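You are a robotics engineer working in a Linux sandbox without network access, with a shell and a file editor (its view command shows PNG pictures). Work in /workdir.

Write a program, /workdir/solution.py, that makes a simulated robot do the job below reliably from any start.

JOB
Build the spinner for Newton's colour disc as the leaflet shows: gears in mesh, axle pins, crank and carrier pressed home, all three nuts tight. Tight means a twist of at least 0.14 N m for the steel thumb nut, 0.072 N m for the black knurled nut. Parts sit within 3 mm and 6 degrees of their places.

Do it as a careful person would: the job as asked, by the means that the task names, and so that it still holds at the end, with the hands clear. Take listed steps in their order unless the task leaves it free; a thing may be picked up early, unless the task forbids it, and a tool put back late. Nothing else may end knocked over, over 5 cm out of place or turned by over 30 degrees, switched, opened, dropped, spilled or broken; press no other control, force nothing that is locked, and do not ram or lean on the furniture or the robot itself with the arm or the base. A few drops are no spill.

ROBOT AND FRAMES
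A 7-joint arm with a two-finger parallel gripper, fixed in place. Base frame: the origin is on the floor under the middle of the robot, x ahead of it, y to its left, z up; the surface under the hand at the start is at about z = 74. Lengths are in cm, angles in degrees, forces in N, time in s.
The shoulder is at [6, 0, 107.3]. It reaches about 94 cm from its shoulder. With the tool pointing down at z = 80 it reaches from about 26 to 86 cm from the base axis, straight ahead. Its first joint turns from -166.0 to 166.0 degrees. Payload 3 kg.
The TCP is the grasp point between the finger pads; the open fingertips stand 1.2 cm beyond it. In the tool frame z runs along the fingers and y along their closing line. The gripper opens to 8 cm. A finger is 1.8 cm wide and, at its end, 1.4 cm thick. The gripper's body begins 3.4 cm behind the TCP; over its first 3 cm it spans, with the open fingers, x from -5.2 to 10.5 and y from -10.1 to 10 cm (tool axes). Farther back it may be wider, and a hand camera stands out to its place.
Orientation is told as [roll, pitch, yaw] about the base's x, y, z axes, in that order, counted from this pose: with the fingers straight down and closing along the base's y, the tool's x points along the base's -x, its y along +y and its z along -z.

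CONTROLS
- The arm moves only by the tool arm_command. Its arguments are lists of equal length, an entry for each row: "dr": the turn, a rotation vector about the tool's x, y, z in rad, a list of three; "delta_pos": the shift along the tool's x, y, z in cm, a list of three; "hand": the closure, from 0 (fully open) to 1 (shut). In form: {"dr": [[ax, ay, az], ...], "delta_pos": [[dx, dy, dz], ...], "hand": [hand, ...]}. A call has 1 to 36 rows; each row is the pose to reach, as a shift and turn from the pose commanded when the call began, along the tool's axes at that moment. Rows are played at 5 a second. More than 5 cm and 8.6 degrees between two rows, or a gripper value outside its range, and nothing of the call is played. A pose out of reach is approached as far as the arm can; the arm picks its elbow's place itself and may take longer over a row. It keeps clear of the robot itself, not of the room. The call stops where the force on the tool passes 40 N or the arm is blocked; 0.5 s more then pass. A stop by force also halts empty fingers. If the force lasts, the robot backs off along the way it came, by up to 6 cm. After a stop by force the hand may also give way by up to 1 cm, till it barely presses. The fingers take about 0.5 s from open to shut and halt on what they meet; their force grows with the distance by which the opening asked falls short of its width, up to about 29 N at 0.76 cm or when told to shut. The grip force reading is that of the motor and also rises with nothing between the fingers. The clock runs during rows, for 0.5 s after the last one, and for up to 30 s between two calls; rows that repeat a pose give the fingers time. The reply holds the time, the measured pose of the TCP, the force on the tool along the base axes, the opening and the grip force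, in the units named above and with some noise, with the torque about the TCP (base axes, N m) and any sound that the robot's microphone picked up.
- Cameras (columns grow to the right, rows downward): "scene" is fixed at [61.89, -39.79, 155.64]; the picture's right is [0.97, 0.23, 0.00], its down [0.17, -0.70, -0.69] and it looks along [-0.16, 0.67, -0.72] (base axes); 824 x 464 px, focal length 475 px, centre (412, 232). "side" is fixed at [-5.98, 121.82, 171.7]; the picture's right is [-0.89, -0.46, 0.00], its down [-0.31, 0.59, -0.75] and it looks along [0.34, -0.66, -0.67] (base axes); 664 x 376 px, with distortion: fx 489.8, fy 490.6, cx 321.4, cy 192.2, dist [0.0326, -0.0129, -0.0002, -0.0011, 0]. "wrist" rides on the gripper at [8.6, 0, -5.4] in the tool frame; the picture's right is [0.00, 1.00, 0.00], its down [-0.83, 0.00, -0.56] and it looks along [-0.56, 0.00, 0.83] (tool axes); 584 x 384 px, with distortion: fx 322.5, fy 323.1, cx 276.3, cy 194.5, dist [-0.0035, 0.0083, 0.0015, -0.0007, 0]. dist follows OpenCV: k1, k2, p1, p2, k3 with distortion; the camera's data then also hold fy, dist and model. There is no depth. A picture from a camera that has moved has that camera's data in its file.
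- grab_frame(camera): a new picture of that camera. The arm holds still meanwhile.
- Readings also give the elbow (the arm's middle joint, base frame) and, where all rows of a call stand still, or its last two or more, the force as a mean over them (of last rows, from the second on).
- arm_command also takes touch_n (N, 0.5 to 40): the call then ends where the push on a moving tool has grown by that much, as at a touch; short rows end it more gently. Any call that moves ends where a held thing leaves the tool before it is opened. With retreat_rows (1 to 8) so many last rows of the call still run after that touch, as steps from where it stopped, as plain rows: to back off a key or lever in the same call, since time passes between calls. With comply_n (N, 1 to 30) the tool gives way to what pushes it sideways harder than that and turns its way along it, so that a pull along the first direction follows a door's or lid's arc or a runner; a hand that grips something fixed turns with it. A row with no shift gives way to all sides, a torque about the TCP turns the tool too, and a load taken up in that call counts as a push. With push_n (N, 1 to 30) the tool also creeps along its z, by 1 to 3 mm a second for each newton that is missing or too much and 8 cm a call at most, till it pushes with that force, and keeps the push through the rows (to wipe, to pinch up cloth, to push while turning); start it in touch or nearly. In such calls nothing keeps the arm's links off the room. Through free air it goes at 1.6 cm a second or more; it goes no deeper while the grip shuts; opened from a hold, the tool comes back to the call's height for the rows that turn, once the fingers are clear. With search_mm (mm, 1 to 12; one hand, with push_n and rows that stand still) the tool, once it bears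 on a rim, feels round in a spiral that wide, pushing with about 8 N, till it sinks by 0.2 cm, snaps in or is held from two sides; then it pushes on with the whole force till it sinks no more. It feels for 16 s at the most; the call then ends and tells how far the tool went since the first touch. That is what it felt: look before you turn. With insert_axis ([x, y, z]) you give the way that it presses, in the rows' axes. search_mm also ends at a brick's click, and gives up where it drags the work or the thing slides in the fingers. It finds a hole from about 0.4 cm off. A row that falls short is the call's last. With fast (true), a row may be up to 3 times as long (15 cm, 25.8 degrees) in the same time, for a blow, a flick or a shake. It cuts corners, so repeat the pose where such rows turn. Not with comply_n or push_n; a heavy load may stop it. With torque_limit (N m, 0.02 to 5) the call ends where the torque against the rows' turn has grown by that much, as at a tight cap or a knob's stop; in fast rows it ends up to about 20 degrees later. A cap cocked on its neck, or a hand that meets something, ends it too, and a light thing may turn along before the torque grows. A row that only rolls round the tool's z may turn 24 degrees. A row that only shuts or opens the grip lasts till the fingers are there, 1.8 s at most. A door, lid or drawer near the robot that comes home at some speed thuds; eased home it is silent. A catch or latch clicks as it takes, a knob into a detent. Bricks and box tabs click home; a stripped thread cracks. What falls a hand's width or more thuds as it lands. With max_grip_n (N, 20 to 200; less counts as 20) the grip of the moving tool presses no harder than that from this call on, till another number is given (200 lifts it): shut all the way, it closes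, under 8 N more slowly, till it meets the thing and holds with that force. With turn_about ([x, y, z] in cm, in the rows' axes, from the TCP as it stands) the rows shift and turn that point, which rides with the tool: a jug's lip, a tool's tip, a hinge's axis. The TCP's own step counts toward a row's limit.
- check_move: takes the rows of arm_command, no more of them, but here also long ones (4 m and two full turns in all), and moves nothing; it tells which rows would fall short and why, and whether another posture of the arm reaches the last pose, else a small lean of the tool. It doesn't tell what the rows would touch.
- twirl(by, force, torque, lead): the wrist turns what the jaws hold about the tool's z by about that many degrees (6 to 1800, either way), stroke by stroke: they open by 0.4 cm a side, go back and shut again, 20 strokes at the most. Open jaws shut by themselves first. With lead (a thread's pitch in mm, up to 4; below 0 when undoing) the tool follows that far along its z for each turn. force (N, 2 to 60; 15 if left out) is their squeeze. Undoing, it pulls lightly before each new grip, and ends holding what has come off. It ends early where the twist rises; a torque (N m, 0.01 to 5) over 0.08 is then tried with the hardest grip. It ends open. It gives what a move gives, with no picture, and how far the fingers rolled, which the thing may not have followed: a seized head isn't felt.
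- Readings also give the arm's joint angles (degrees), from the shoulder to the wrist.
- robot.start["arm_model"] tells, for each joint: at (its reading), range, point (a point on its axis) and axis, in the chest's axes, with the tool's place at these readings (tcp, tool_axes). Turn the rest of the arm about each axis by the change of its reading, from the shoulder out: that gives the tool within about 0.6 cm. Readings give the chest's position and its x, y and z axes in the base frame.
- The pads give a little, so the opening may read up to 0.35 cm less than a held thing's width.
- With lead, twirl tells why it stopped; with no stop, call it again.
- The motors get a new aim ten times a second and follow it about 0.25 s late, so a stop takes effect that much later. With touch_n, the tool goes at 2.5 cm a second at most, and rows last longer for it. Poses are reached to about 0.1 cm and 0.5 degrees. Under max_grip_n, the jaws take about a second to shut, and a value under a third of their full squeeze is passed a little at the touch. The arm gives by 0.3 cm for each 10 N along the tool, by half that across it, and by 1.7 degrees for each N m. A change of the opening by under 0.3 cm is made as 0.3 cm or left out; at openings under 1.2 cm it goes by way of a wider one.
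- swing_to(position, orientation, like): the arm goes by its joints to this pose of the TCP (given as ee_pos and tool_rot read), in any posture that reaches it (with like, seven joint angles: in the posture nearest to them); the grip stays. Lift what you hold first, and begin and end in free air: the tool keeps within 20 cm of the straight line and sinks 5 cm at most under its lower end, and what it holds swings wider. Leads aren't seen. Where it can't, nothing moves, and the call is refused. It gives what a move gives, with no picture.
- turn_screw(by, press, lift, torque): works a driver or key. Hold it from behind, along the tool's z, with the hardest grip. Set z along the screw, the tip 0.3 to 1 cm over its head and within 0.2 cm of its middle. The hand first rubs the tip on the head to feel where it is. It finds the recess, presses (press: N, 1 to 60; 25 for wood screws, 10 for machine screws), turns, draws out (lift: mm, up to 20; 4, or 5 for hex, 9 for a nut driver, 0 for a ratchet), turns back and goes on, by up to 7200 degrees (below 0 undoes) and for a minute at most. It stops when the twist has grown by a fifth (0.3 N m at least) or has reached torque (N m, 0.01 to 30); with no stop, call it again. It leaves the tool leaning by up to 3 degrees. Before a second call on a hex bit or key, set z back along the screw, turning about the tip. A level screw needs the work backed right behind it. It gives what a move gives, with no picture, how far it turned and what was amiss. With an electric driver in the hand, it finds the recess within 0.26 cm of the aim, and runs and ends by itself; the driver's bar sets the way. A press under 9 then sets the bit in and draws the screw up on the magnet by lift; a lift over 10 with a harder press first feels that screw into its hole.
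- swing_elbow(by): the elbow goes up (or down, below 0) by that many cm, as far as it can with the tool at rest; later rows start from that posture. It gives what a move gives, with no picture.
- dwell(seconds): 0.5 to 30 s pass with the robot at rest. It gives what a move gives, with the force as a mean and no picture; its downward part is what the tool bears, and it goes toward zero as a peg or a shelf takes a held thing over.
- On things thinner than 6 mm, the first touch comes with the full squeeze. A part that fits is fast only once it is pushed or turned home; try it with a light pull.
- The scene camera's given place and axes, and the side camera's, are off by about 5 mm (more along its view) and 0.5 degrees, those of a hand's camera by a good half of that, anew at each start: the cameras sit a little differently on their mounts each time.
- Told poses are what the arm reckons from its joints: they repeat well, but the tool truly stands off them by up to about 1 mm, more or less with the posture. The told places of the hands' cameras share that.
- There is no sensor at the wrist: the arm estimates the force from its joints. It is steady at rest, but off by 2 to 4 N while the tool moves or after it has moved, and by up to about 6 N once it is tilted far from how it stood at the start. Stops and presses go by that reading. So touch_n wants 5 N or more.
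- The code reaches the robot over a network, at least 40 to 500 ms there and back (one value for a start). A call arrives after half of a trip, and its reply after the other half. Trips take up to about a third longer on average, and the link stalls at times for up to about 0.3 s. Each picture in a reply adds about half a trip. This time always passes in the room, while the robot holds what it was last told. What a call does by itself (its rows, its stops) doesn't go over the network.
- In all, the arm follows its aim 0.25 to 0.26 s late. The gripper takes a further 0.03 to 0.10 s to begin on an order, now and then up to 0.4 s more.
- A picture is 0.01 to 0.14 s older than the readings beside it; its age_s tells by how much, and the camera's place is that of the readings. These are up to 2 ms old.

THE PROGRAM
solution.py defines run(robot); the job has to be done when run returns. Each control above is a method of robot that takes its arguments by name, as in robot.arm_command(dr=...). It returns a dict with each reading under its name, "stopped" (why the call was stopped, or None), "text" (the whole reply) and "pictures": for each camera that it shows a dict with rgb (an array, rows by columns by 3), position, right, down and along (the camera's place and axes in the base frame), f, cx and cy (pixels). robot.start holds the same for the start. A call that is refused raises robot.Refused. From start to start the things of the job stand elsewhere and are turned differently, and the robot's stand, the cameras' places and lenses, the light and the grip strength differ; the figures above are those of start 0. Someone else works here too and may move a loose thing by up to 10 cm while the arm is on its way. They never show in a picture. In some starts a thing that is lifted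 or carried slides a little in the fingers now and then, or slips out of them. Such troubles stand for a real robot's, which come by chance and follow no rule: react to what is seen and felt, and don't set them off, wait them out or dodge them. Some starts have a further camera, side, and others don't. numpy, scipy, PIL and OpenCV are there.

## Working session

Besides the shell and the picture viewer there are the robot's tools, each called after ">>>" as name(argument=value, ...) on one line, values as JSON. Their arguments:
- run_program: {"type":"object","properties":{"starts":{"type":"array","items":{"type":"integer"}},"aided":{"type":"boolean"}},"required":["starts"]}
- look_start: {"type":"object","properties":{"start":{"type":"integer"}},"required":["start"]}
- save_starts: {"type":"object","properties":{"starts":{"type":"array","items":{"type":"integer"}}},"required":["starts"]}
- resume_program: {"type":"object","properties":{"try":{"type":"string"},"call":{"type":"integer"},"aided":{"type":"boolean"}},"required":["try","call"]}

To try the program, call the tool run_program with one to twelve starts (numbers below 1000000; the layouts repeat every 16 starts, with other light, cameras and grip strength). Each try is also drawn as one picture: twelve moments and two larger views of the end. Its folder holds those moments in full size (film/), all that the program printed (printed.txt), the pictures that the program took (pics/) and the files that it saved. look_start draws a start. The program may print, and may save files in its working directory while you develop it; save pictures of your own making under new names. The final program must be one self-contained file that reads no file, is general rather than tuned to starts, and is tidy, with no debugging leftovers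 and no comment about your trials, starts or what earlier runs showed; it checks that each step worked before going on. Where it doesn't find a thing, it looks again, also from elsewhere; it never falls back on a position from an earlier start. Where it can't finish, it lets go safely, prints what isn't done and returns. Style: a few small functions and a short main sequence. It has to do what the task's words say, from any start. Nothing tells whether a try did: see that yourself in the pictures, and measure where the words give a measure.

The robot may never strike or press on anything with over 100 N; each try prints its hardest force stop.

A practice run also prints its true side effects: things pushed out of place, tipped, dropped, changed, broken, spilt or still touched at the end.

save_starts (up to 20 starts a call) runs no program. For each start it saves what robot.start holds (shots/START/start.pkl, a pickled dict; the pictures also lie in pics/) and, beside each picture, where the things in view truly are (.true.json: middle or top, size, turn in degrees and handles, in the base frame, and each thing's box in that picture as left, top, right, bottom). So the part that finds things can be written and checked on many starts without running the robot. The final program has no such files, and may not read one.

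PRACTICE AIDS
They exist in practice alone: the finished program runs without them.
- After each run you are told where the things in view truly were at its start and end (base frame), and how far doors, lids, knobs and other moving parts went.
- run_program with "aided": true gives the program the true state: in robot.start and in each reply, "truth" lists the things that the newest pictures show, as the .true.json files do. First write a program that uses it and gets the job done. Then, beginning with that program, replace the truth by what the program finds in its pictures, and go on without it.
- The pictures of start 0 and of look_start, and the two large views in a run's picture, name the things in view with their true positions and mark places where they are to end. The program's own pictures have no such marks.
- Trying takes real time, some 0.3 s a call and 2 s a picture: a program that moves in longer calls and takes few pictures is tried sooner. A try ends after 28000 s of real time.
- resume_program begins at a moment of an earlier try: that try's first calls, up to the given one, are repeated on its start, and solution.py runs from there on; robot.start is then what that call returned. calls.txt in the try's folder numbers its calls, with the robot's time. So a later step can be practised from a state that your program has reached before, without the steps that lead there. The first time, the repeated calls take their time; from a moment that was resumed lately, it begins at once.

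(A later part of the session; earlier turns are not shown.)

View /workdir/runs/028_start120/film.png

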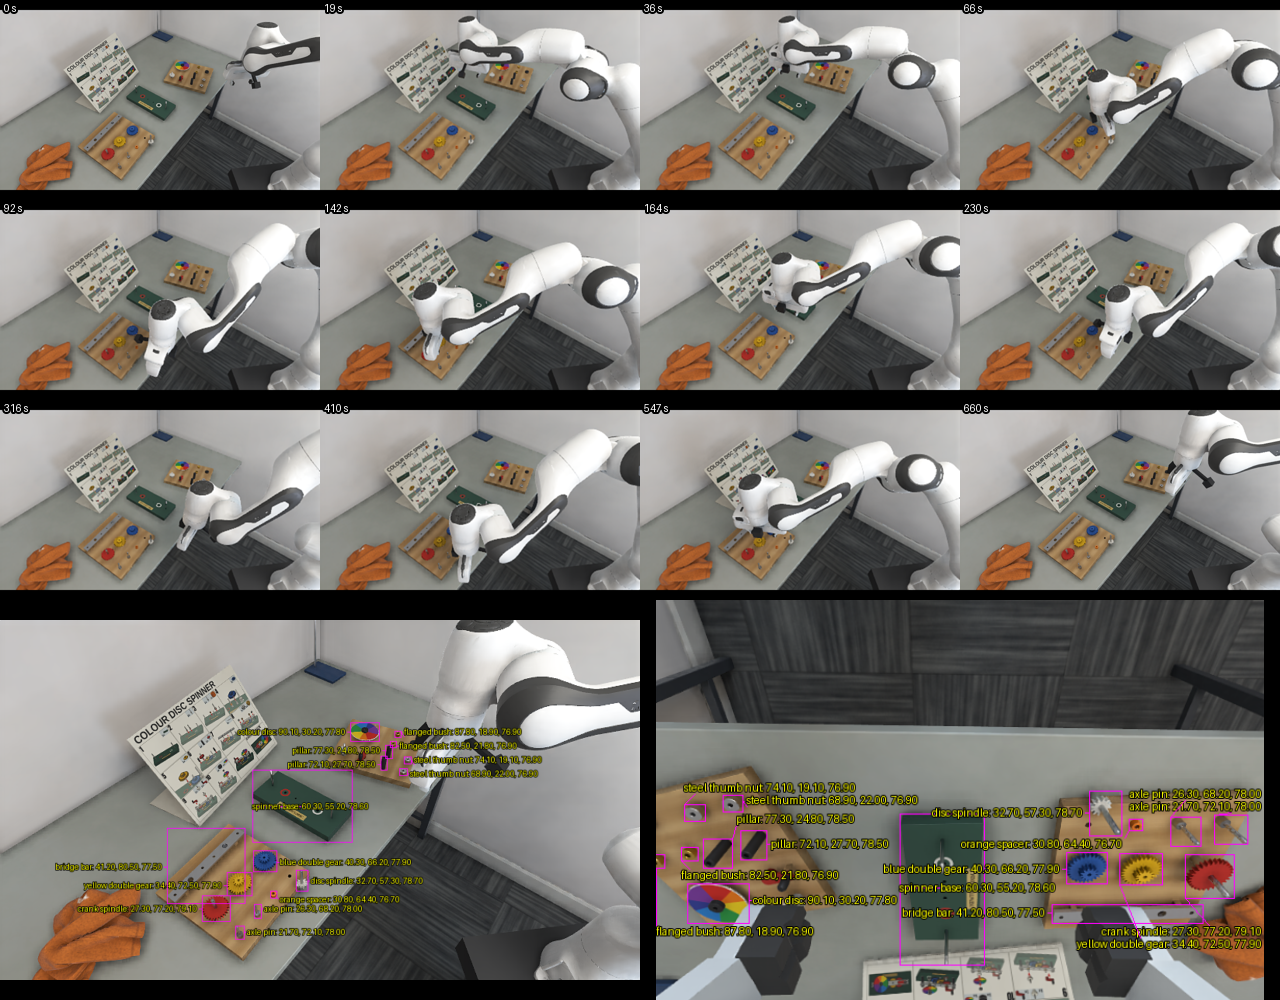

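View /workdir/runs/028_start124/film.png

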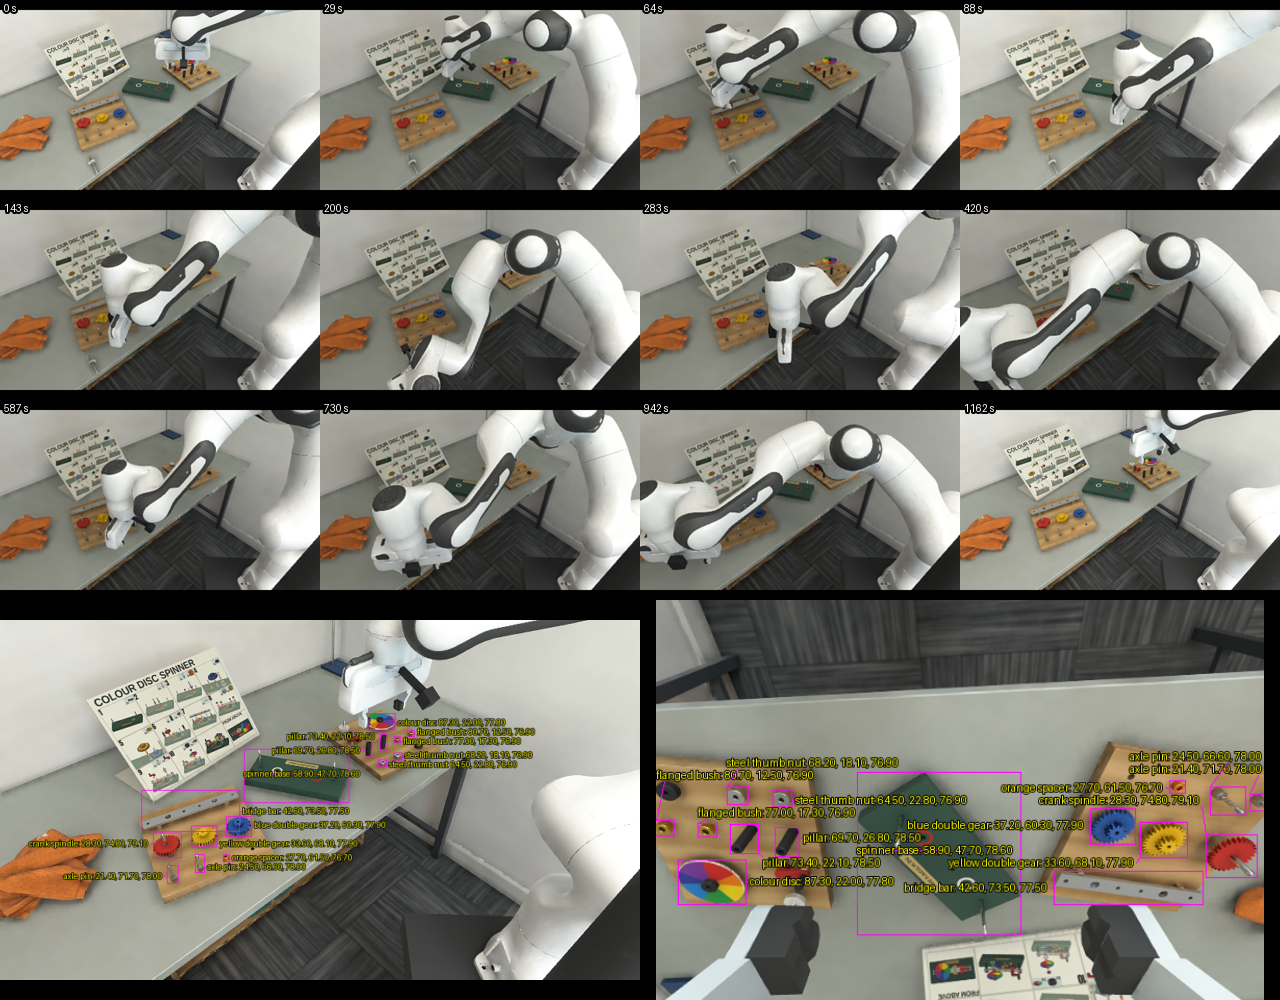

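```bash
cd /workdir && sed -n 1,330p src/d_job.py
```

```text
# ---------------------------------------------------------------- knowing where things are

NEAR_SIDE = 70.0            # a low hand within this distance from the shoulder stays clear of the leaflet
TRACE = 0.2                 # the score under which a face is not where it is expected
FAINT = 0.26                # from which it may be anywhere else
FOUND = 0.36                # from which it counts as seen where it is expected
SPOTTED = 0.42              # and where it is not
TRACKED = 0.45              # the share of a plate's outline from which it counts as seen
SUNK = -0.4                 # a part that is lower than this against its seat is beside it


@dataclass
class Hold:
    """How a part sits in the fingers: ahead of the TCP and to its left, below it, and turned against the hand."""
    part: Part
    offset: np.ndarray
    below: float
    turn: float

    @property
    def frame(self):
        """The part's axes and origin in the tool's axes."""
        return tool_axes(-self.turn).T, np.r_[-self.offset[0], self.offset[1], self.below]


@dataclass
class Find:
    """A part as it is seen resting on a floor."""
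    pose: Pose
    floor: float
    place: np.ndarray
    score: float

    def point(self, point):
        """Where a point of the part is."""
        return at(self.place, self.pose.laid(point), self.floor)


class Bench:
    """What is known of the bench: the places of the plates and where each part is."""

    def __init__(self, robot):
        self.robot, self.arm = robot, Arm(robot)
        self.places = {}    # of the plates
        self.slid = {}      # how far the robot has slid each plate
        self.fitted = {}    # the parts on the base, and how far each stands over its seat
        self.strays = {}    # place and height of the parts that stand elsewhere than at home
        self.lost = {}      # where the parts that have to be searched for were last had
        self.hold = None
        self.failed = []    # the poses of the hand in which the present step has gone wrong
        self.tried = []     # and the finds that it has gone for in vain
        self.doubts = []
        self.aside = 0.0    # how far to the left of the TCP the fingers meet
        self.mesh = 0.0     # the turn at which the next gear meshes

    def spot(self, plate, x, y):
        return np.r_[at(self.places[plate], [x, y, 0])[:2], self.places[plate][2]]

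    def home_of(self, part):
        return self.spot(part.board, *part.home), BOARD_Z

    def seat_of(self, part):
        return self.spot(BASE, part.seat[0], 0), BASE_Z + part.seat[1]

    def where(self, part):
        if self.hold and part is self.hold.part:
            return held_at(self.arm, self.hold)
        return self.seat_of(part) if part in self.fitted else self.strays.get(part) or self.home_of(part)

    def at_home(self, part):
        return part not in [*self.fitted, *self.strays, *self.lost, self.hold and self.hold.part]

    def lose(self, part, position):
        self.fitted.pop(part, None)
        self.strays.pop(part, None)
        self.lost[part], self.hold = np.r_[position[:2], 0], None

    def floor_at(self, place):
        return max([TABLE_Z] + [plate.z for plate in PLATES if not plate.gap(self.places[plate], place[:2])])

    def is_level(self, find):
        return abs(find.floor - self.floor_at(find.point(find.pose.part.body).mean(0))) < 0.3

    def tries(self, find):
        """The finds at the same place that the hand has gone for in vain."""
        return [old for old in self.tried if np.linalg.norm((old.place - find.place)[:2]) < 2]

    def likelihood(self, find):
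        """A find's score, raised if it rests level on a floor, and lowered for each time that the hand has gone for it in vain."""
        part = find.pose.part
        level = (0.12 if part.top < 1.5 else 0.05) * (self.is_level(find) and find.pose in part.poses)
        return find.score + level - sum(0.03 + 0.05 * (old.pose is find.pose) for old in self.tries(find))

    def bodies(self, without=None):
        """The studs and the parts, as points on their cylinders."""
        known = [part for part in PARTS if part is not without and part not in self.lost]
        return solids(STUDS, self.places[BASE], BASE_Z) + [body for part in known for body in solids(part.bulk, *self.where(part))]

    def pegs(self, without=None):
        """The pegs that parts have left bare."""
        bare = [part for part in PARTS if part is not without and part.bottom >= 0 and not self.at_home(part)]
        return [peg for part in bare
                for peg in solids([(x, 1.2 if part in MATES else 0.4, 0, 1.7) for x, *_ in part.bulk], *self.home_of(part))]

    def obstacles(self, without=None):
        return np.vstack(self.bodies(without) + self.pegs())

    def patches(self, plate):
        """What a plate looks like from above, with the parts that are on it."""
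        patches = list(plate.patches)
        for part in PARTS:
            if part in self.fitted and plate is BASE or self.at_home(part) and plate is part.board:
                x, y = (part.seat[0], 0) if plate is BASE else part.home
                patches += [(x + dx, y, radius, MOTLEY if radius > 4 else part.face.colour) for dx, radius, _, _ in part.bulk]
        return patches

    def merits(self, poses, opening, part=None, more=()):
        """How good these poses (TCP, yaw, lean) are for gripping a part: room for the hand, little turning, and no failure there.

        A merit above 0 means that the hand touches nothing but the floor under its fingers, and none of some more points."""
        arm, merits = self.arm, np.full(len(poses), -np.inf)
        obstacles = np.vstack([self.obstacles(part), *more])
        tops, table = np.vstack([at(self.places[plate], plate.top, plate.z) for plate in PLATES]), GEAR_BOARD.top
        for k, (tcp, yaw, lean) in enumerate(poses):
            if arm.turns_to(yaw, tcp) and arm.spans(tcp, yaw, lean):
                floors = np.vstack([tops, table + [*tcp[:2], TABLE_Z]])
                under = (np.linalg.norm((floors - tcp)[:, :2], axis=1) < 4) & (floors[:, 2] < tcp[2] - FINGERTIP + 0.05)
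                points = np.vstack([obstacles, floors[~under]])
                points = np.vstack([points[np.linalg.norm(points - tcp, axis=1) < 20], tcp - 50 * UP])
                room = min(clearance(points, spot, tool_axes(yaw, lean), opening) for spot in (tcp, way_in(part, tcp, yaw, lean)))
                turn = arm.unwound(yaw, tcp) - arm.bearing(tcp) - np.mean(WRIST_TURNS)
                failures = sum(np.linalg.norm((pose[:3] - tcp)[:2]) < 3 and abs(wrap(pose[3] - yaw, 180)) < 10 for pose in self.failed)
                merits[k] = 40 * min(room, 0.5) + 4 * min(room, 1.3) - abs(turn) / 100 - 12 * failures
        return merits

    def best_yaw(self, tcp, yaws, opening, part=None):
        poses = [(tcp, yaw, 0) for yaw in yaws]
        return yaws[best_in_reach(self.arm, self.merits(poses, opening, part), poses)]

    def free_places(self, pose, turns):
        """The places on the plates, turned so against their bearing, at which a part keeps farthest from other things and from edges."""
        others, body, finds = KDTree(self.obstacles(pose.part)[:, :2]), pose.laid(pose.part.body)[::3], []
        for plate, x, y, turn in itertools.product(PLATES, range(-10, 11, 2), range(-10, 11, 2), turns):
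            spot = self.spot(plate, x, y)[:2]
            yaw = self.arm.bearing(spot) + turn
            place = np.r_[spot - turned(body.mean(0), yaw)[:2], yaw]
            points = at(place, body)[:, :2]
            room = min(others.query(points)[0].min(), plate.margin(self.places[plate], points), 5)
            finds.append(Find(pose, plate.z, place, room - max(abs(self.arm.distance(spot) - NEAR_SIDE + 6) - 5, 0) / 3))
        return sorted(finds, key=lambda find: -find.score)[:20 * len(turns)]


def way_in(part, tcp, yaw, lean):
    """From where the hand goes for a part: from above, or from behind if a big gear overhangs the grip."""
    return tcp + 1.5 * UP - 4 * tool_axes(yaw, lean)[:, 2] * (part is CRANK_SPINDLE)


def best_in_reach(arm, merits, *stages):
    """The number of the choice with the greatest merit whose poses, one from each stage, the arm can take."""
    for k in np.argsort(-merits)[:40]:
        if merits[k] > -np.inf and arm.reaches([poses[k] for poses in stages]):
            return k
    raise Mishap("the place is out of reach")


def look_at(arm, place, z=LOOK_Z, yaw=None, reach=REACH):
    """A picture with the hand over a place, or as near to it as the arm reaches."""
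    arm.hop(np.r_[arm.within(place, reach), z], arm.bearing(place) if yaw is None else yaw, 0)
    return arm.look()


def overview(arm, bearing, distance=64):
    """A picture from high up of the table round a spot."""
    return look_at(arm, arm.shoulder + min(distance - 22, 60) * heading(bearing), TABLE_Z + 36)


def survey(bench):
    """Finds the base and both boards, looking round from the bearing at which the fixed camera shows the base."""
    arm, best = bench.arm, {plate: (None, 0.0, None) for plate in PLATES}
    scene = View(bench.robot.start["pictures"]["scene"])
    first = arm.bearing(spot_plate(scene, BASE, BASE.patches, arm.shoulder, 110)[0])
    for turn in (30, 0, -30, -60, 60, 90, -90):
        view = overview(arm, np.clip(first + turn, -150, 150))
        for plate in PLATES:
            place, score = spot_plate(view, plate, bench.patches(plate), arm.shoulder + 65 * heading(arm.yaw), 45)
            if score > best[plate][1]:
                best[plate] = (place, score, view)
        apart = min(np.linalg.norm((best[a][0] - best[b][0])[:2]) for a, b in itertools.combinations(PLATES, 2))
        if turn < 0 and apart > 15 and min(score for _, score, _ in best.values()) > 0.55:
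            break
    else:
        raise Trouble("the base and the two boards were not all found")
    bench.places = {plate: find_plate(view, plate, place, 2, 5)[0] for plate, (place, _, view) in best.items()}
    LOG("survey", turn, *[f"{bench.places[n]} {s:.2f}" for n, (p, s, _) in best.items()])


def calibrate(bench):
    """Learns how the hand camera sits on its mount from turning and shifting it over the base."""
    arm = bench.arm
    for _ in range(3):
        place = bench.places[BASE]
        bearing = arm.bearing(place)
        views = [look_at(arm, place + aside * heading(bearing + 90), LOOK_Z + rise, bearing + turn)
                 for turn, aside, rise in ((-70, 0, 8), (-70, -5, 0), (20, 6, 0), (20, -6, 0), (110, 5, 0), (170, 0, 0), (110, 0, 8))]
        mount, place, error = fit_mount(views, find_plate(views[0], BASE, place, 3, 6)[0])
        shares = [find_plate(view, BASE, place, 0, 0)[1] for view in views]
        LOG("mount", mount[:3], np.degrees(mount[3:]), place, error, np.array(shares))
        if error < 0.3 and min(shares) > TRACKED:
            arm.mount, bench.places[BASE] = mount, place
            return
        seek_plate(bench, BASE)
    raise Trouble("the hand camera could not be calibrated on the base")


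def track(bench, plate, view):
    """Brings a plate's place up to date from a view; tells whether it is still about there."""
    view = view.behind(bench.bodies())
    place, share = find_plate(view, plate, bench.places[plate], 0, 0)
    if share < 0.85:
        place, share = max((place, share), find_plate(view, plate, bench.places[plate], 2, 3), key=lambda fit: fit[1])
    in_sight = view.share(plate.face.outline, place, plate.z)
    LOG("   ", plate.name, place - bench.places[plate], f"{share:.2f} of {in_sight:.2f}")
    if share > TRACKED and in_sight > 0.1:
        bench.places[plate] = place
    return bench.places[plate] is place


def open_view(bench, plate, view):
    """This view, or one from farther aside if too much of a plate is hidden in it."""
    arm, part = bench.arm, bench.hold.part
    view, bodies = view.behind(solids(part.bulk, *bench.where(part))), bench.bodies(part)

    def merit(shift):
        share = view.behind([body - shift for body in bodies]).share(plate.face.outline, bench.places[plate] - shift, plate.z)
        return min(share, 0.3) - np.linalg.norm(shift) / 80
    shifts = [np.zeros(3)] + [far * heading(angle) for far in (5, 9) for angle in range(0, 360, 45)]
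    shift = max((shift for shift in shifts if arm.distance(arm.aim + shift) < REACH + 1), key=merit)
    if not shift.any():
        return view
    arm.hop(arm.aim + shift)
    return arm.look()


def seek_plate(bench, plate):
    """Finds a plate that has been moved; a held part that is in the way of that is set down."""
    arm, old = bench.arm, bench.places[plate]
    for turn in (0, 15, -15):
        view, fits = overview(arm, arm.bearing(old) + turn, arm.distance(old)), []
        for guess in (old, spot_plate(view, plate, bench.patches(plate), old, 34, old[2] + np.arange(-44, 45, 4))[0]):
            bench.places[plate] = guess
            fits.append(find_plate(view.behind(bench.bodies()), plate, guess, 3, 5))
        bench.places[plate], share = max(fits, key=lambda fit: fit[1])
        LOG("  SEEK", plate.name, bench.places[plate], bench.places[plate] - old, [round(f[1], 2) for f in fits])
        if share > TRACKED + 0.1:
            return
    bench.places[plate] = old
    if not bench.hold:
        raise Trouble(f"the {plate.name} was not found again")
    set_down(bench, bench.hold.part, *bench.hold.frame)
    seek_plate(bench, plate)
    raise Mishap(f"the {plate.name} had been moved")


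# ---------------------------------------------------------------- gripping and setting down

def take(arm, tcp, yaw, width, slack=1.2, approach=4):
    """Comes down round a thing of a known width and grips it."""
    arm.open_to(width + slack)
    arm.hop(tcp + approach * UP, yaw, 0)
    if not arm.move(tcp, step=0.5, touch_n=10):
        LOG("  BUMP", arm.position - tcp, arm.force, SAID(arm))
        raise Mishap("the hand met something on its way down")
    arm.settle(0.06)
    arm.grip(0)
    if not arm.holds(width):
        LOG("  MISS", arm.opening, SAID(arm))
        raise Mishap("the fingers missed their hold")


def scoop(arm, part, tcp, yaw, lean, width):
    """Grips a part whose place is only roughly known, with the fingers just clear of what they touch on the way down."""
    start = way_in(part, tcp, yaw, lean)
    arm.open_to(width + 2)
    arm.hop(np.r_[start[:2], max(start[2] + 2, LOOK_Z)], yaw, lean)
    if all(arm.move(point, step=0.5, touch_n=9) for point in (start, tcp + 1.5 * UP)):
        if not arm.move(tcp, step=0.25, touch_n=6):
            arm.move(np.r_[tcp[:2], arm.position[2] + 0.1])
        arm.settle(0.06)
    if arm.position[2] < tcp[2] + 1.4:
        arm.grip(0)
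    LOG("  scoop", arm.position - tcp, arm.opening, f"of {width:.1f} yaw {wrap(yaw - arm.bearing(tcp)):.0f} lean {lean}", SAID(arm))
    if arm.hand < 1 or arm.opening < 0.25:
        raise Mishap("the fingers missed their hold")


def carry(bench, part, body, goal, yaw, lean=0.0):
    """Carries a part, given by points in the tool's axes, slowly and no higher than it takes to clear what is on the way."""
    arm, points = bench.arm, bench.obstacles(part)
    rows = np.array([arm.pose, *arm.rows_to(arm.pose, np.r_[goal[:2], arm.aim[2]], yaw, lean, step=2.5)])
    for row in rows:
        axes = tool_axes(*row[3:])
        held = body @ axes.T
        under = KDTree(row[:2] + held[:, :2]).query(points[:, :2])[0] < 3
        row[2] = points[under, 2].max(initial=BASE_Z) + 2.2 - min(held[:, 2].min(), -FINGERTIP)
        while clearance(points, row[:3], axes, arm.opening) < 1.5:
            row[2] += 1
    rows[[0, -1], 2] = np.maximum(rows[[0, -1], 2], [arm.aim[2], goal[2]])
    count = np.arange(len(rows))
    rows[:, 2] = (rows[:, 2] - 3 * abs(count[:, None] - count)).max(1)
    LOG("  carry", len(rows), np.round(rows[:, 2]).astype(int))
    arm.travel(arm.rows_to(arm.pose, rows[0, :3], step=2) + list(rows[1:]) + arm.rows_to(rows[-1], goal, step=2))


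def release(arm, width):
    """Opens the fingers, draws them up and sets the hand upright."""
    arm.ease()
    arm.grip(width)
    arm.move(arm.aim + 4 * UP, step=1.5)
    arm.open_to(8)
    clear = np.r_[arm.within(arm.aim, REACH + 1), np.clip(arm.aim[2] + 5, LOOK_Z, CARRY_Z + 3)]
    arm.travel(arm.rows_to(arm.pose, clear, lean=0, step=3))


def lower(arm, goal):
    """Lowers the hand until it bears on something; gives how far it then is above the goal."""
    arm.move(np.r_[arm.aim[:2], goal[2] - 0.5], step=0.25, touch_n=7)
    LOG("  lower", arm.position - goal, arm.force, SAID(arm))
    return arm.position[2] - goal[2]
```

```bash
cd /workdir && sed -n 330,790p src/d_job.py
```

```text
    return arm.position[2] - goal[2]


def feel_round(arm, width=3):
    """Feels for an opening under the held part, in a spiral so many mm wide; tells whether it found one."""
    arm.push(12, [arm.pose] * 4, search_mm=width)
    LOG("  search", arm.force, SAID(arm))
    return "sank" in (arm.reply["stopped"] or "")


def enter(arm, goal, travel, width=3):
    """Lowers a held part until it has entered its seat; gives how far the hand then is above the goal."""
    for wider in (0, 2):
        gap = lower(arm, goal)
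        if gap < travel - 0.4:
            return gap
        if feel_round(arm, width + wider):
            return lower(arm, goal)
        arm.move(goal + (gap + 0.4) * UP, step=0.3)
        arm.settle()
    raise Mishap("the part does not enter")


def set_down(bench, part, axes, origin, lean=0):
    """Sets down a part that has these axes and this origin in the tool's: at home if it needs that to stand, else on a free spot."""
    arm, (home, z) = bench.arm, bench.home_of(part)
    body, upright, sides = part.body @ axes.T + origin, tool_axes(0, lean) @ axes, np.arange(-60, 61, 15)
    keyed, in_line = part in (CRANK, BRIDGE), home[2] - np.degrees(np.arctan2(upright[1, 0], upright[0, 0]))
    yaws = in_line + np.arange(0, 360, part.face.period) if keyed else arm.bearing(home) + sides
    homing = (part.bottom < 0 or keyed and not lean) and upright[2, 2] > 0.995 and any(arm.turns_to(yaw, home) for yaw in yaws)
    if homing:
        poses, costs = [(np.r_[home[:2], z] - tool_axes(yaw, lean) @ origin, yaw, lean) for yaw in yaws], 0
    else:
        choices = list(itertools.product(bench.free_places(part.poses[0], [0]), sides, (0, 5, 10, 15) if lean else [0]))
        poses = [(np.r_[spot.place[:2], spot.floor + max(1.6, -min(body @ tool_axes(0, lean + less)[2]))], spot.place[2] + side, lean + less)
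                 for spot, side, less in choices]
        costs = np.array([less / 4 - 2 * spot.score for spot, _, less in choices])
    goal, yaw, lean = poses[best_in_reach(arm, bench.merits(poses, arm.opening + 1.2, part) - costs, poses)]
    carry(bench, part, body, goal + 4 * UP, yaw, lean)
    LOG("  set down", homing, goal, f"yaw {wrap(yaw - arm.bearing(goal)):.0f} lean {lean}", arm.opening, bench.merits([(goal, yaw, lean)], arm.opening + 1.2, part))
    if arm.move(goal + 2.1 * UP, step=0.5, touch_n=8):
        arm.settle()
    bench.lose(part, goal + tool_axes(yaw, lean) @ origin)
    if homing:
        enter(arm, goal, 0.85 if keyed else 1.4, 5)
    else:
        lower(arm, goal)
    release(arm, arm.opening + 1.6)
    if homing:
        del bench.lost[part]


# ---------------------------------------------------------------- getting back a part that has fallen or been moved

def best_find(bench, views, poses, floors, centre, reach, yaws=None):
    """The pose and floor that match best."""
    finds = []
    for pose, floor in itertools.product(poses, floors):
        place, score = match_face(views, pose, floor, centre, reach, np.arange(0, pose.period or 1, 7.5) if yaws is None else yaws)
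        finds.append(Find(pose, floor, place, score / pose.full))
    return max(finds, key=bench.likelihood)


def look_round(bench, spot, z, known):
    """Pictures of a spot from three sides, without the known bodies."""
    arm = bench.arm
    views = [look_at(arm, spot, z, arm.bearing(spot) + turn, NEAR_SIDE + 2).behind(known) for turn in (-75, 45, 165)]
    for plate, view in itertools.product(PLATES, views):
        if plate.gap(bench.places[plate], spot[:2]) < 6:
            track(bench, plate, view)
    return views


def examine(bench, part, lead):
    """How a part lies near a lead, on the table or a plate or leaning on its edge."""
    views, finds = look_round(bench, lead, LOOK_Z + 2, bench.bodies(part) + bench.pegs(part)), []
    near_edge = min(abs(plate.margin(bench.places[plate], lead[:2])) for plate in PLATES) < 8
    floors = TABLE_Z + np.array([0, 0.45, 0.9, 1.35, 1.8, 2.2, 2.7, 3.15, 3.6, 4.05])
    for pose in part.poses + part.leaning * bool(near_edge):
        place = best_find(bench, views, [pose], floors[[0, 3, 5, 7] if pose in part.poses else [0, 5]], lead, 4).place
        finds.append(best_find(bench, views, [pose], floors, place, 1, yaws_of(pose, place[2], 4.5)))
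    LOG("    examine", max(finds, key=bench.likelihood).place, *[f"| {f.pose.tip}: +{f.floor - TABLE_Z:.2f} {f.score:.2f}" for f in finds], TRUTH(bench, part))
    return max(finds, key=bench.likelihood)


def examine_top(bench, part, lead):
    """How a part lies near a lead on top of the fitted parts."""
    twins = [body for twin in bench.fitted if twin.name == part.name for body in solids(twin.bulk, *bench.where(twin))]
    views, finds = look_round(bench, lead, LOOK_Z + 7, twins), []
    top = max(part.seat[1] + part.face.z for part in bench.fitted)
    for pose in part.poses:
        rough = best_find(bench, views, [pose], BASE_Z + np.arange(1.2, top + 0.5, 0.55), lead, 7)
        finds.append(best_find(bench, views, [pose], rough.floor + np.arange(-0.5, 0.6, 0.25), rough.place, 1, yaws_of(pose, rough.place[2], 4.5)))
    LOG("    examine", max(finds, key=bench.likelihood).place, *[f"| {f.pose.tip}: +{f.floor - TABLE_Z:.2f} {f.score:.2f}" for f in finds], TRUTH(bench, part))
    return max(finds, key=bench.likelihood)


def leads(bench, part, turn, least, seen):
    """Places round the one where a part was last had at which something looks like it, but for those seen already."""
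    arm, last = bench.arm, bench.lost[part]
    for spot in [last] + [last + 17 * heading(arm.bearing(last) + angle) for angle in (180, 120, -120, 60, -60, 0)]:
        yaw = arm.bearing(spot) + turn
        view = look_at(arm, spot - 4 * heading(yaw), CARRY_Z, yaw, NEAR_SIDE + 2).behind(bench.bodies(part) + bench.pegs(part))
        for _ in range(2):
            lead = best_find(bench, [view.behind(seen)], part.poses, (TABLE_Z, BOARD_Z + 0.25), spot, 14)
            LOG("  SEARCH", part.name, spot[:2], lead.pose.tip, lead.floor, lead.place, lead.score)
            if lead.score < least or arm.distance(lead.place) > REACH + 7:
                break
            seen.append(lead.point(part.body))
            yield lead.place


def on_seat(bench, part):
    """Whether a part that was lost over its seat has dropped onto it; it then counts as fitted, but not as home."""
    seat = bench.seat_of(part)[0]
    if np.linalg.norm((bench.lost[part] - seat)[:2]) > 3:
        return False
    look_at(bench.arm, seat)
    rise, score = inspect(bench, part, 3, seat[2])
    if score > FOUND and rise > SUNK:
        del bench.lost[part]
        bench.fitted[part] = rise
    return part in bench.fitted


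def search(bench, part):
    """Finds a lost part: the first clear match, or the best one after looking all round twice."""
    finds, seen, last = [], [], bench.lost[part]

    def promise(find):
        return find.score - 0.04 * len(bench.tries(find)) - 0.002 * max(np.linalg.norm((last - find.place)[:2]) - 10, 0)
    for turn, least in ((0, SPOTTED - 0.03), (90, FAINT)):
        for lead in leads(bench, part, turn, least, seen):
            finds.append(examine(bench, part, lead))
            if promise(finds[-1]) > SPOTTED:
                return finds[-1]
        if not turn and on_seat(bench, part):
            raise Mishap(f"the {part.name} has dropped onto its seat")
        if not turn and len(bench.fitted) > 3 and BASE.gap(bench.places[BASE], last[:2]) < 2:
            finds.append(examine_top(bench, part, last))
            if promise(finds[-1]) > SPOTTED + 0.08:
                return finds[-1]
    finds = [find for find in finds if find.score > FAINT]
    if not finds:
        raise Trouble(f"the {part.name} was not found")
    return max(finds, key=promise)


def leaned_grip(find):
    """The TCP's place, the yaw and the lean for taking a fallen part near its top."""
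    tcp = find.point(find.pose.grips[-1])
    return np.r_[tcp[:2], max(tcp[2], find.floor + 1.62)], find.place[2], min(find.pose.tip, 45)


def find_again(bench, part):
    find = examine(bench, part, bench.lost[part])
    if find.score < FAINT:
        raise Mishap(f"the {part.name} is not where it was laid")
    return find


def drag_clear(bench, find):
    """Draws a flat part sideways under the shut fingertips, away from the plate that it lies next to."""
    arm, part = bench.arm, find.pose.part
    tcp = find.point(part.top * UP) + FINGERTIP * UP
    way = max((side * heading(find.place[2] + 90) for side in (-3, 3)),
              key=lambda way: min(plate.gap(bench.places[plate], (tcp + way)[:2]) for plate in PLATES))
    arm.open_to(0.2)
    arm.hop(np.r_[tcp[:2], LOOK_Z], bench.best_yaw(tcp, find.place[2] + np.arange(0, 360, 30), 0.2, part), 0)
    if arm.move(tcp + UP, step=0.5, touch_n=9) and lower(arm, tcp) < 0.5:
        arm.push(8, arm.rows_to(arm.pose, arm.aim + way, step=0.2))
    LOG("  dragged", way, arm.position - tcp, arm.force, SAID(arm))
    bench.lose(part, arm.position)


def lift_as_it_lies(bench, find):
    """Grips a part wherever there is room, across or end to end; taken askew, it turns into line. Gives how it lies then."""
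    arm, pose, part, body = bench.arm, find.pose, find.pose.part, find.pose.laid(find.pose.part.body)
    askew = (0, 15, -15, 30, -30) if pose.period == 360 else range(0, 180, 180 if pose.period > 30 else 15)
    holds = [(point, turn, pose.width) for point in pose.laid(pose.grips) for turn in askew]
    if abs(pose.tip - 90) < 10 and np.ptp(body[:, 0]) < 7 and part is not CRANK:
        holds.append((pose.laid(np.array([0, 0, (part.bottom + part.top) / 2])), 90, np.ptp(body[:, 0])))
    grips, widths, costs = [], [], []
    for (point, turn, width), flip, lean, shift in itertools.product(holds, (0, 180), (0, 20, -20), (0, 0.35, -0.35, 0.7, -0.7)):
        yaw = find.place[2] + turn + flip
        x, y, z = at(find.place, point, find.floor) + shift * heading(yaw)
        grips.append((np.r_[x, y, max(z, find.floor + FINGERTIP + 0.1)], yaw, lean))
        widths.append(width)
        costs.append(min(abs(turn) / 4, 9) * (pose.period > 30) + abs(lean) / 4 + 16 * shift ** 2)
    merits, own = np.zeros(len(grips)), [find.point(part.body)] * (part is CRANK_SPINDLE)
    for width in set(widths):
        some = np.flatnonzero(np.equal(widths, width))
        merits[some] = bench.merits([grips[k] for k in some], min(width + 2, 8), part, own)
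    best = best_in_reach(arm, merits - costs, grips)
    tcp, yaw, lean = grips[best]
    if part is BRIDGE and merits[best] < 0 and find.floor < TABLE_Z + 0.3:
        drag_clear(bench, find)
        raise Mishap("the bridge lay too close to something")
    LOG("  lift", f"merit {merits[best]:.0f} cost {costs[best]:.0f} turn {wrap(yaw - find.place[2], 180):.0f}")
    scoop(arm, part, tcp - 0.5 * UP * (pose.tip > 0 and tcp[2] < find.floor + 1.5), yaw, lean, widths[best])
    turn = wrap(yaw - find.place[2], 90) * (pose.period == 360)
    return Find(pose, find.floor, np.r_[tcp[:2] + turned(find.place[:2] - tcp[:2], turn), find.place[2] + turn], find.score)


def lay_out(bench, find):
    """Moves a part as it lies to a free spot, turned so that the leaning hand can come at it; the bridge goes on its blocks."""
    arm, pose, part = bench.arm, find.pose, find.pose.part
    find = lift_as_it_lies(bench, find)
    body = (find.point(part.body) - arm.position) @ arm.axes
    offset = np.r_[(arm.position - find.place)[:2], max(arm.position[2] - find.floor, FINGERTIP + 0.1)]
    if part is BRIDGE:
        options = [Find(pose, BOARD_Z + part.bottom, bench.home_of(part)[0] + [0, 0, flip], 0) for flip in (0, 180)]
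    else:
        options = bench.free_places(pose, np.arange(100, 181, 20))
    turns = [option.place[2] - find.place[2] for option in options]
    lays = [(turned(offset, turn) + [*option.place[:2], option.floor], arm.yaw + turn, arm.lean) for option, turn in zip(options, turns)]
    stages = [lays, [leaned_grip(option) for option in options]] if pose.tip else [lays]
    merits = sum(bench.merits(poses, arm.opening + 2, part) for poses in stages) + [4 * option.score for option in options]
    best = best_in_reach(arm, merits, *stages)
    goal, yaw, lean = lays[best]
    carry(bench, part, body, goal + 3 * UP, yaw, lean)
    LOG("  lay", goal, wrap(options[best].place[2] - arm.bearing(goal)), arm.opening, f"merit {merits[best]:.0f} margin {options[best].score:.1f}")
    bench.lose(part, options[best].place)
    lower(arm, goal - 1.5 * UP)
    if part in (BRIDGE, DISC):
        press(arm, 8)
    release(arm, arm.opening + 1.6)


def way_up(bench, find, least):
    """A fallen part as the leaning hand would take it from the robot's side; None if that has not got some merit."""
    arm, pose, bearing = bench.arm, find.pose, bench.arm.bearing(find.place)
    ways = [Find(pose, find.floor, np.r_[find.place[:2], yaw], 0) for yaw in ([find.place[2]] if pose.period else bearing + np.arange(100, 181, 20))]
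    merits = bench.merits([leaned_grip(way) for way in ways], pose.width + 2, pose.part)
    way = ways[merits.argmax()]
    LOG("  way up", merits.max(), wrap(way.place[2] - bearing), bench.is_level(find))
    if pose in pose.part.poses[1:] and merits.max() > least and abs(wrap(way.place[2] - bearing)) > 70 and arm.reaches([leaned_grip(way)]):
        return way
    return None


def stand_up(bench, find):
    """Takes a fallen part with the hand leaning, leans the hand over the other way and sets the part down."""
    arm, pose, part = bench.arm, find.pose, find.pose.part
    tcp, yaw, lean = leaned_grip(find)
    scoop(arm, part, tcp, yaw, lean, pose.width)
    origin = (find.point(np.zeros(3)) - arm.position) @ tool_axes(yaw, lean)
    origin[1] = bench.aside - pose.axes[1] @ pose.grips[-1]
    set_down(bench, part, tool_axes(0, lean).T @ pose.axes, origin, max(lean - pose.tip, -60))


def stands_free(bench, find):
    """Whether a part stands level and within reach, with room for the usual grip."""
    part = find.pose.part
    tcp = grip_point(part, find.place, find.floor - part.bottom, True)
    merits = bench.merits([(tcp, yaw, 0) for yaw in grip_yaws(part, find.place[2])], part.width + 1.2, part)
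    return not find.pose.tip and bench.is_level(find) and merits.max() > 4 and bench.arm.distance(tcp) < REACH


def fell_home(bench, part):
    """Whether a part that was lost near its place on the board is there."""
    home = bench.home_of(part)[0]
    if np.linalg.norm((bench.lost[part] - home)[:2]) > 15:
        return False
    view = look_at(bench.arm, home, LOOK_Z, bench.arm.bearing(home) + 44)
    if not track(bench, part.board, view):
        seek_plate(bench, part.board)
        view = look_at(bench.arm, bench.home_of(part)[0], LOOK_Z, bench.arm.bearing(home) + 44)
    score = find_face(view, part.face, BOARD_Z, bench.home_of(part)[0], part.play)[1]
    LOG("  at home?", score)
    return score > FOUND


def recover(bench, part):
    """Finds a lost part and leaves it standing at a known place."""
    if fell_home(bench, part):
        del bench.lost[part]
        return
    find, just_laid = search(bench, part), False
    for _ in range(8):
        trusted = just_laid or not bench.tries(find)
        bench.tried.append(find)
        home, z = bench.home_of(part)
        at_home = np.linalg.norm((find.place - home)[:2]) < part.play + 0.15 and abs(find.floor - part.bottom - z) < 0.7
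        if trusted and (at_home and not find.pose.tip or stands_free(bench, find)):
            del bench.lost[part]
            if not at_home:
                bench.strays[part] = (find.place, find.floor - part.bottom)
            return
        way = way_up(bench, find, 0 if just_laid else 14) if just_laid or bench.is_level(find) else None
        if way:
            stand_up(bench, way)
        else:
            lay_out(bench, find)
        bench.tried.pop()
        if part not in bench.lost:
            return
        find, just_laid = find_again(bench, part), not way
    raise Mishap(f"the {part.name} does not stay upright")


# ---------------------------------------------------------------- sliding the base and the boards

def slide(bench, plate, way):
    """Slides a plate over the table by its nearest stud or peg, with the fingers closing along the way."""
    arm = bench.arm
    x, y, width, z = min(plate.handles, key=lambda handle: arm.distance(bench.spot(plate, *handle[:2])))
    tcp = np.r_[bench.spot(plate, x, y)[:2], plate.z + z]
    yaw = bench.best_yaw(tcp, np.degrees(np.arctan2(way[1], way[0])) + np.array([90, -90]), width + 2)
    if not track(bench, plate, look_at(arm, tcp, LOOK_Z, yaw)):
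        return seek_plate(bench, plate)
    before = bench.places[plate]
    tcp[:2] = bench.spot(plate, x, y)[:2]
    take(arm, tcp, yaw, width, 2.0)
    arm.move(tcp + [*way, 0], step=0.5)
    LOG("  slid", plate.name, way, arm.position - tcp, arm.force, arm.opening, SAID(arm))
    bench.places[plate] = before + (arm.position - tcp) * [1, 1, 0]
    release(arm, width + 2)
    seek_plate(bench, plate)
    bench.slid[plate] = bench.slid.get(plate, 0) + (bench.places[plate] - before)[:2]


def bring_near(bench, plate, spots):
    """Slides a plate by the shortest free way until these spots (x, y) on it are within reach."""
    arm = bench.arm

    def farthest(way):
        return max(arm.distance(bench.spot(plate, *spot)[:2] + way) for spot in spots)

    def free(way):
        others = [at(bench.places[other], other.top) for other in PLATES if other is not plate]
        points = np.vstack(others + [at(place, ring(2, 0)[:, :3]) for place, _ in bench.strays.values()])[:, :2]
        return all(plate.gap(bench.places[plate] + [*(way * part), 0], points) > 0.8 * part for part in (0.5, 1))
    for _ in range(4):
        if farthest(0) <= REACH:
            return
        inward = arm.bearing(bench.places[plate]) + 180
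        ways = (length * heading(inward + turn)[:2] for length in np.arange(1.5, 22, 0.5) for turn in (0, 15, -15, 30, -30, 45, -45, 60, -60))
        way = next((way for way in ways if farthest(way) < REACH - 1.5 and free(way)), None)
        if way is None:
            break
        slide(bench, plate, way)
    raise Trouble(f"the {plate.name} could not be brought within reach")


def put_back(bench):
    for plate in (GEAR_BOARD, NUT_BOARD):
        for _ in range(3):
            if np.linalg.norm(bench.slid.get(plate, 0)) > 3:
                slide(bench, plate, -bench.slid[plate])


# ---------------------------------------------------------------- fetching a part

def grip_yaws(part, yaw):
    """The hand's yaws at which a part that is turned so can be gripped."""
    return yaw + np.arange(0, 360, {BRIDGE: 180, CRANK: 180, BLUE_GEAR: 30, YELLOW_GEAR: 30}.get(part, 15))


def grip_point(part, place, z, on_floor):
    return np.r_[place[:2], z + max(part.grip_z, (part.bottom + FINGERTIP + 0.1) * on_floor)]


def locate(bench, part):
    """Looks at a loose part from above, and searches for it if need be; gives its exact place and height."""
    arm, misses = bench.arm, 0
    for _ in range(8):
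        if part in bench.lost:
            recover(bench, part)
        at_home = bench.at_home(part)
        if at_home and arm.distance(bench.where(part)[0]) > REACH:
            bring_near(bench, part.board, [p.home for p in PARTS if p.board is part.board and bench.at_home(p)])
        place, z = bench.where(part)
        yaw = bench.best_yaw(np.r_[place[:2], z + part.grip_z], grip_yaws(part, place[2]), part.width + 1.2, part)
        view = look_at(arm, place, max(LOOK_Z, z + 11), yaw + 90 * (misses % 2) * np.sign(wrap(arm.bearing(place) + 44 - yaw)))
        if at_home and not track(bench, part.board, view):
            seek_plate(bench, part.board)
            continue
        place, z = bench.where(part)
        found, score = find_face(view.behind([] if at_home else bench.bodies(part)), part.face, z, place, part.play if at_home else 1.2)
        LOG(" ", part.name, "seen", found - place, f"{score:.2f} yaw {arm.yaw - arm.bearing(place):.0f}")
        if score > (FAINT if misses % 2 else FOUND):
            return found if part.face.period else np.r_[found[:2], place[2]], z
        misses += 1
        if misses % 2 == 0:
            bench.lose(part, place)
    raise Trouble(f"the {part.name} was not found")


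def take_stock(bench):
    """Looks over both boards, and finds the parts that are missing from them."""
    for board in (NUT_BOARD, GEAR_BOARD):
        view = look_at(bench.arm, bench.spot(board, 0, -8), CARRY_Z + 2)
        if not track(bench, board, view):
            seek_plate(bench, board)
        for part in PARTS:
            place, z = bench.where(part)
            if part.board is board and part.home[1] < 0 and bench.arm.distance(place) < REACH:
                score = match_face([view], part.face, z, place, 0.4, yaws_of(part.face, place[2], 15))[1]
                LOG("  stock", part.name, score)
                if score < TRACE:
                    locate(bench, part)


def mesh_yaw(bench, part):
    """The turn at which a gear's tooth points into a gap of the pinion that it is to mesh with."""
    mate, face = MATES[part]
    view = look_at(bench.arm, bench.seat_of(mate)[0], LOOK_Z, bench.arm.yaw)
    seat, z = bench.seat_of(mate)
    found, _ = find_face(view, face, z, seat, 0.4)
    LOG("  mate", found[:2] - seat[:2], wrap(found[2] - seat[2] + 15, 30))
    return -wrap(found[2] - seat[2] + 15, 30) * 12 / 28


def grasp(bench, part, place, z):
    """Grips a part that stands at a place and height."""
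    arm = bench.arm
    tcp = grip_point(part, place, z, part in bench.strays)
    yaw = bench.best_yaw(tcp, grip_yaws(part, place[2]), part.width + 1.2, part)
    approach = 8 if part in bench.strays else 4
    bench.lose(part, place)
    take(arm, tcp - bench.aside * heading(yaw + 90), yaw, part.width, approach=approach)
    del bench.lost[part]
    ahead = (place[:2] - arm.position[:2]) @ heading(yaw)[:2]
    bench.hold = Hold(part, np.array([ahead, bench.aside]), arm.position[2] - z, place[2] - yaw)
    LOG("  grip", arm.opening, arm.force, bench.hold)


def pick(bench, part):
    arm = bench.arm
    if part in MATES:
        bench.mesh = mesh_yaw(bench, part)
    grasp(bench, part, *locate(bench, part))
    bench.tried.clear()
    if not arm.move(arm.aim + 2.2 * UP, step=0.6):
        raise Mishap("the part could not be lifted: " + arm.reply["stopped"])


def held_at(arm, hold):
    """The place and height of a held part."""
    yaw = arm.reply["tool_rot"][2]
    return np.r_[arm.position[:2] + turned(hold.offset, yaw), yaw + hold.turn], arm.position[2] - hold.below


def check_hold(bench, view):
    """Sees how the part sits in the fingers by now; tells whether it could be made out."""
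    arm, hold, part = bench.arm, bench.hold, bench.hold.part
    if not arm.holds(part.width):
        raise Mishap("the part has left the fingers")
    place, z = held_at(arm, hold)
    rise, found, score = find_rise(view, part.face, z, place, np.arange(0.15, -0.5, -0.15), 2 * (part in MATES))
    shift = turned(found[:2] - place[:2], -arm.yaw)
    LOG("  in hand", shift + hold.offset * [0, 1], f"rise {rise:.2f} turn {found[2] - place[2] if part.face.period else 0:.2f} score {score:.2f} open {arm.opening}")
    if score < TRACE or part in PINS:
        return False
    hold.below -= rise
    hold.offset[1] += shift[1]
    hold.turn += found[2] - place[2] if part in MATES else 0
    bench.aside += (hold.offset[1] - bench.aside) / 3
    return True
```

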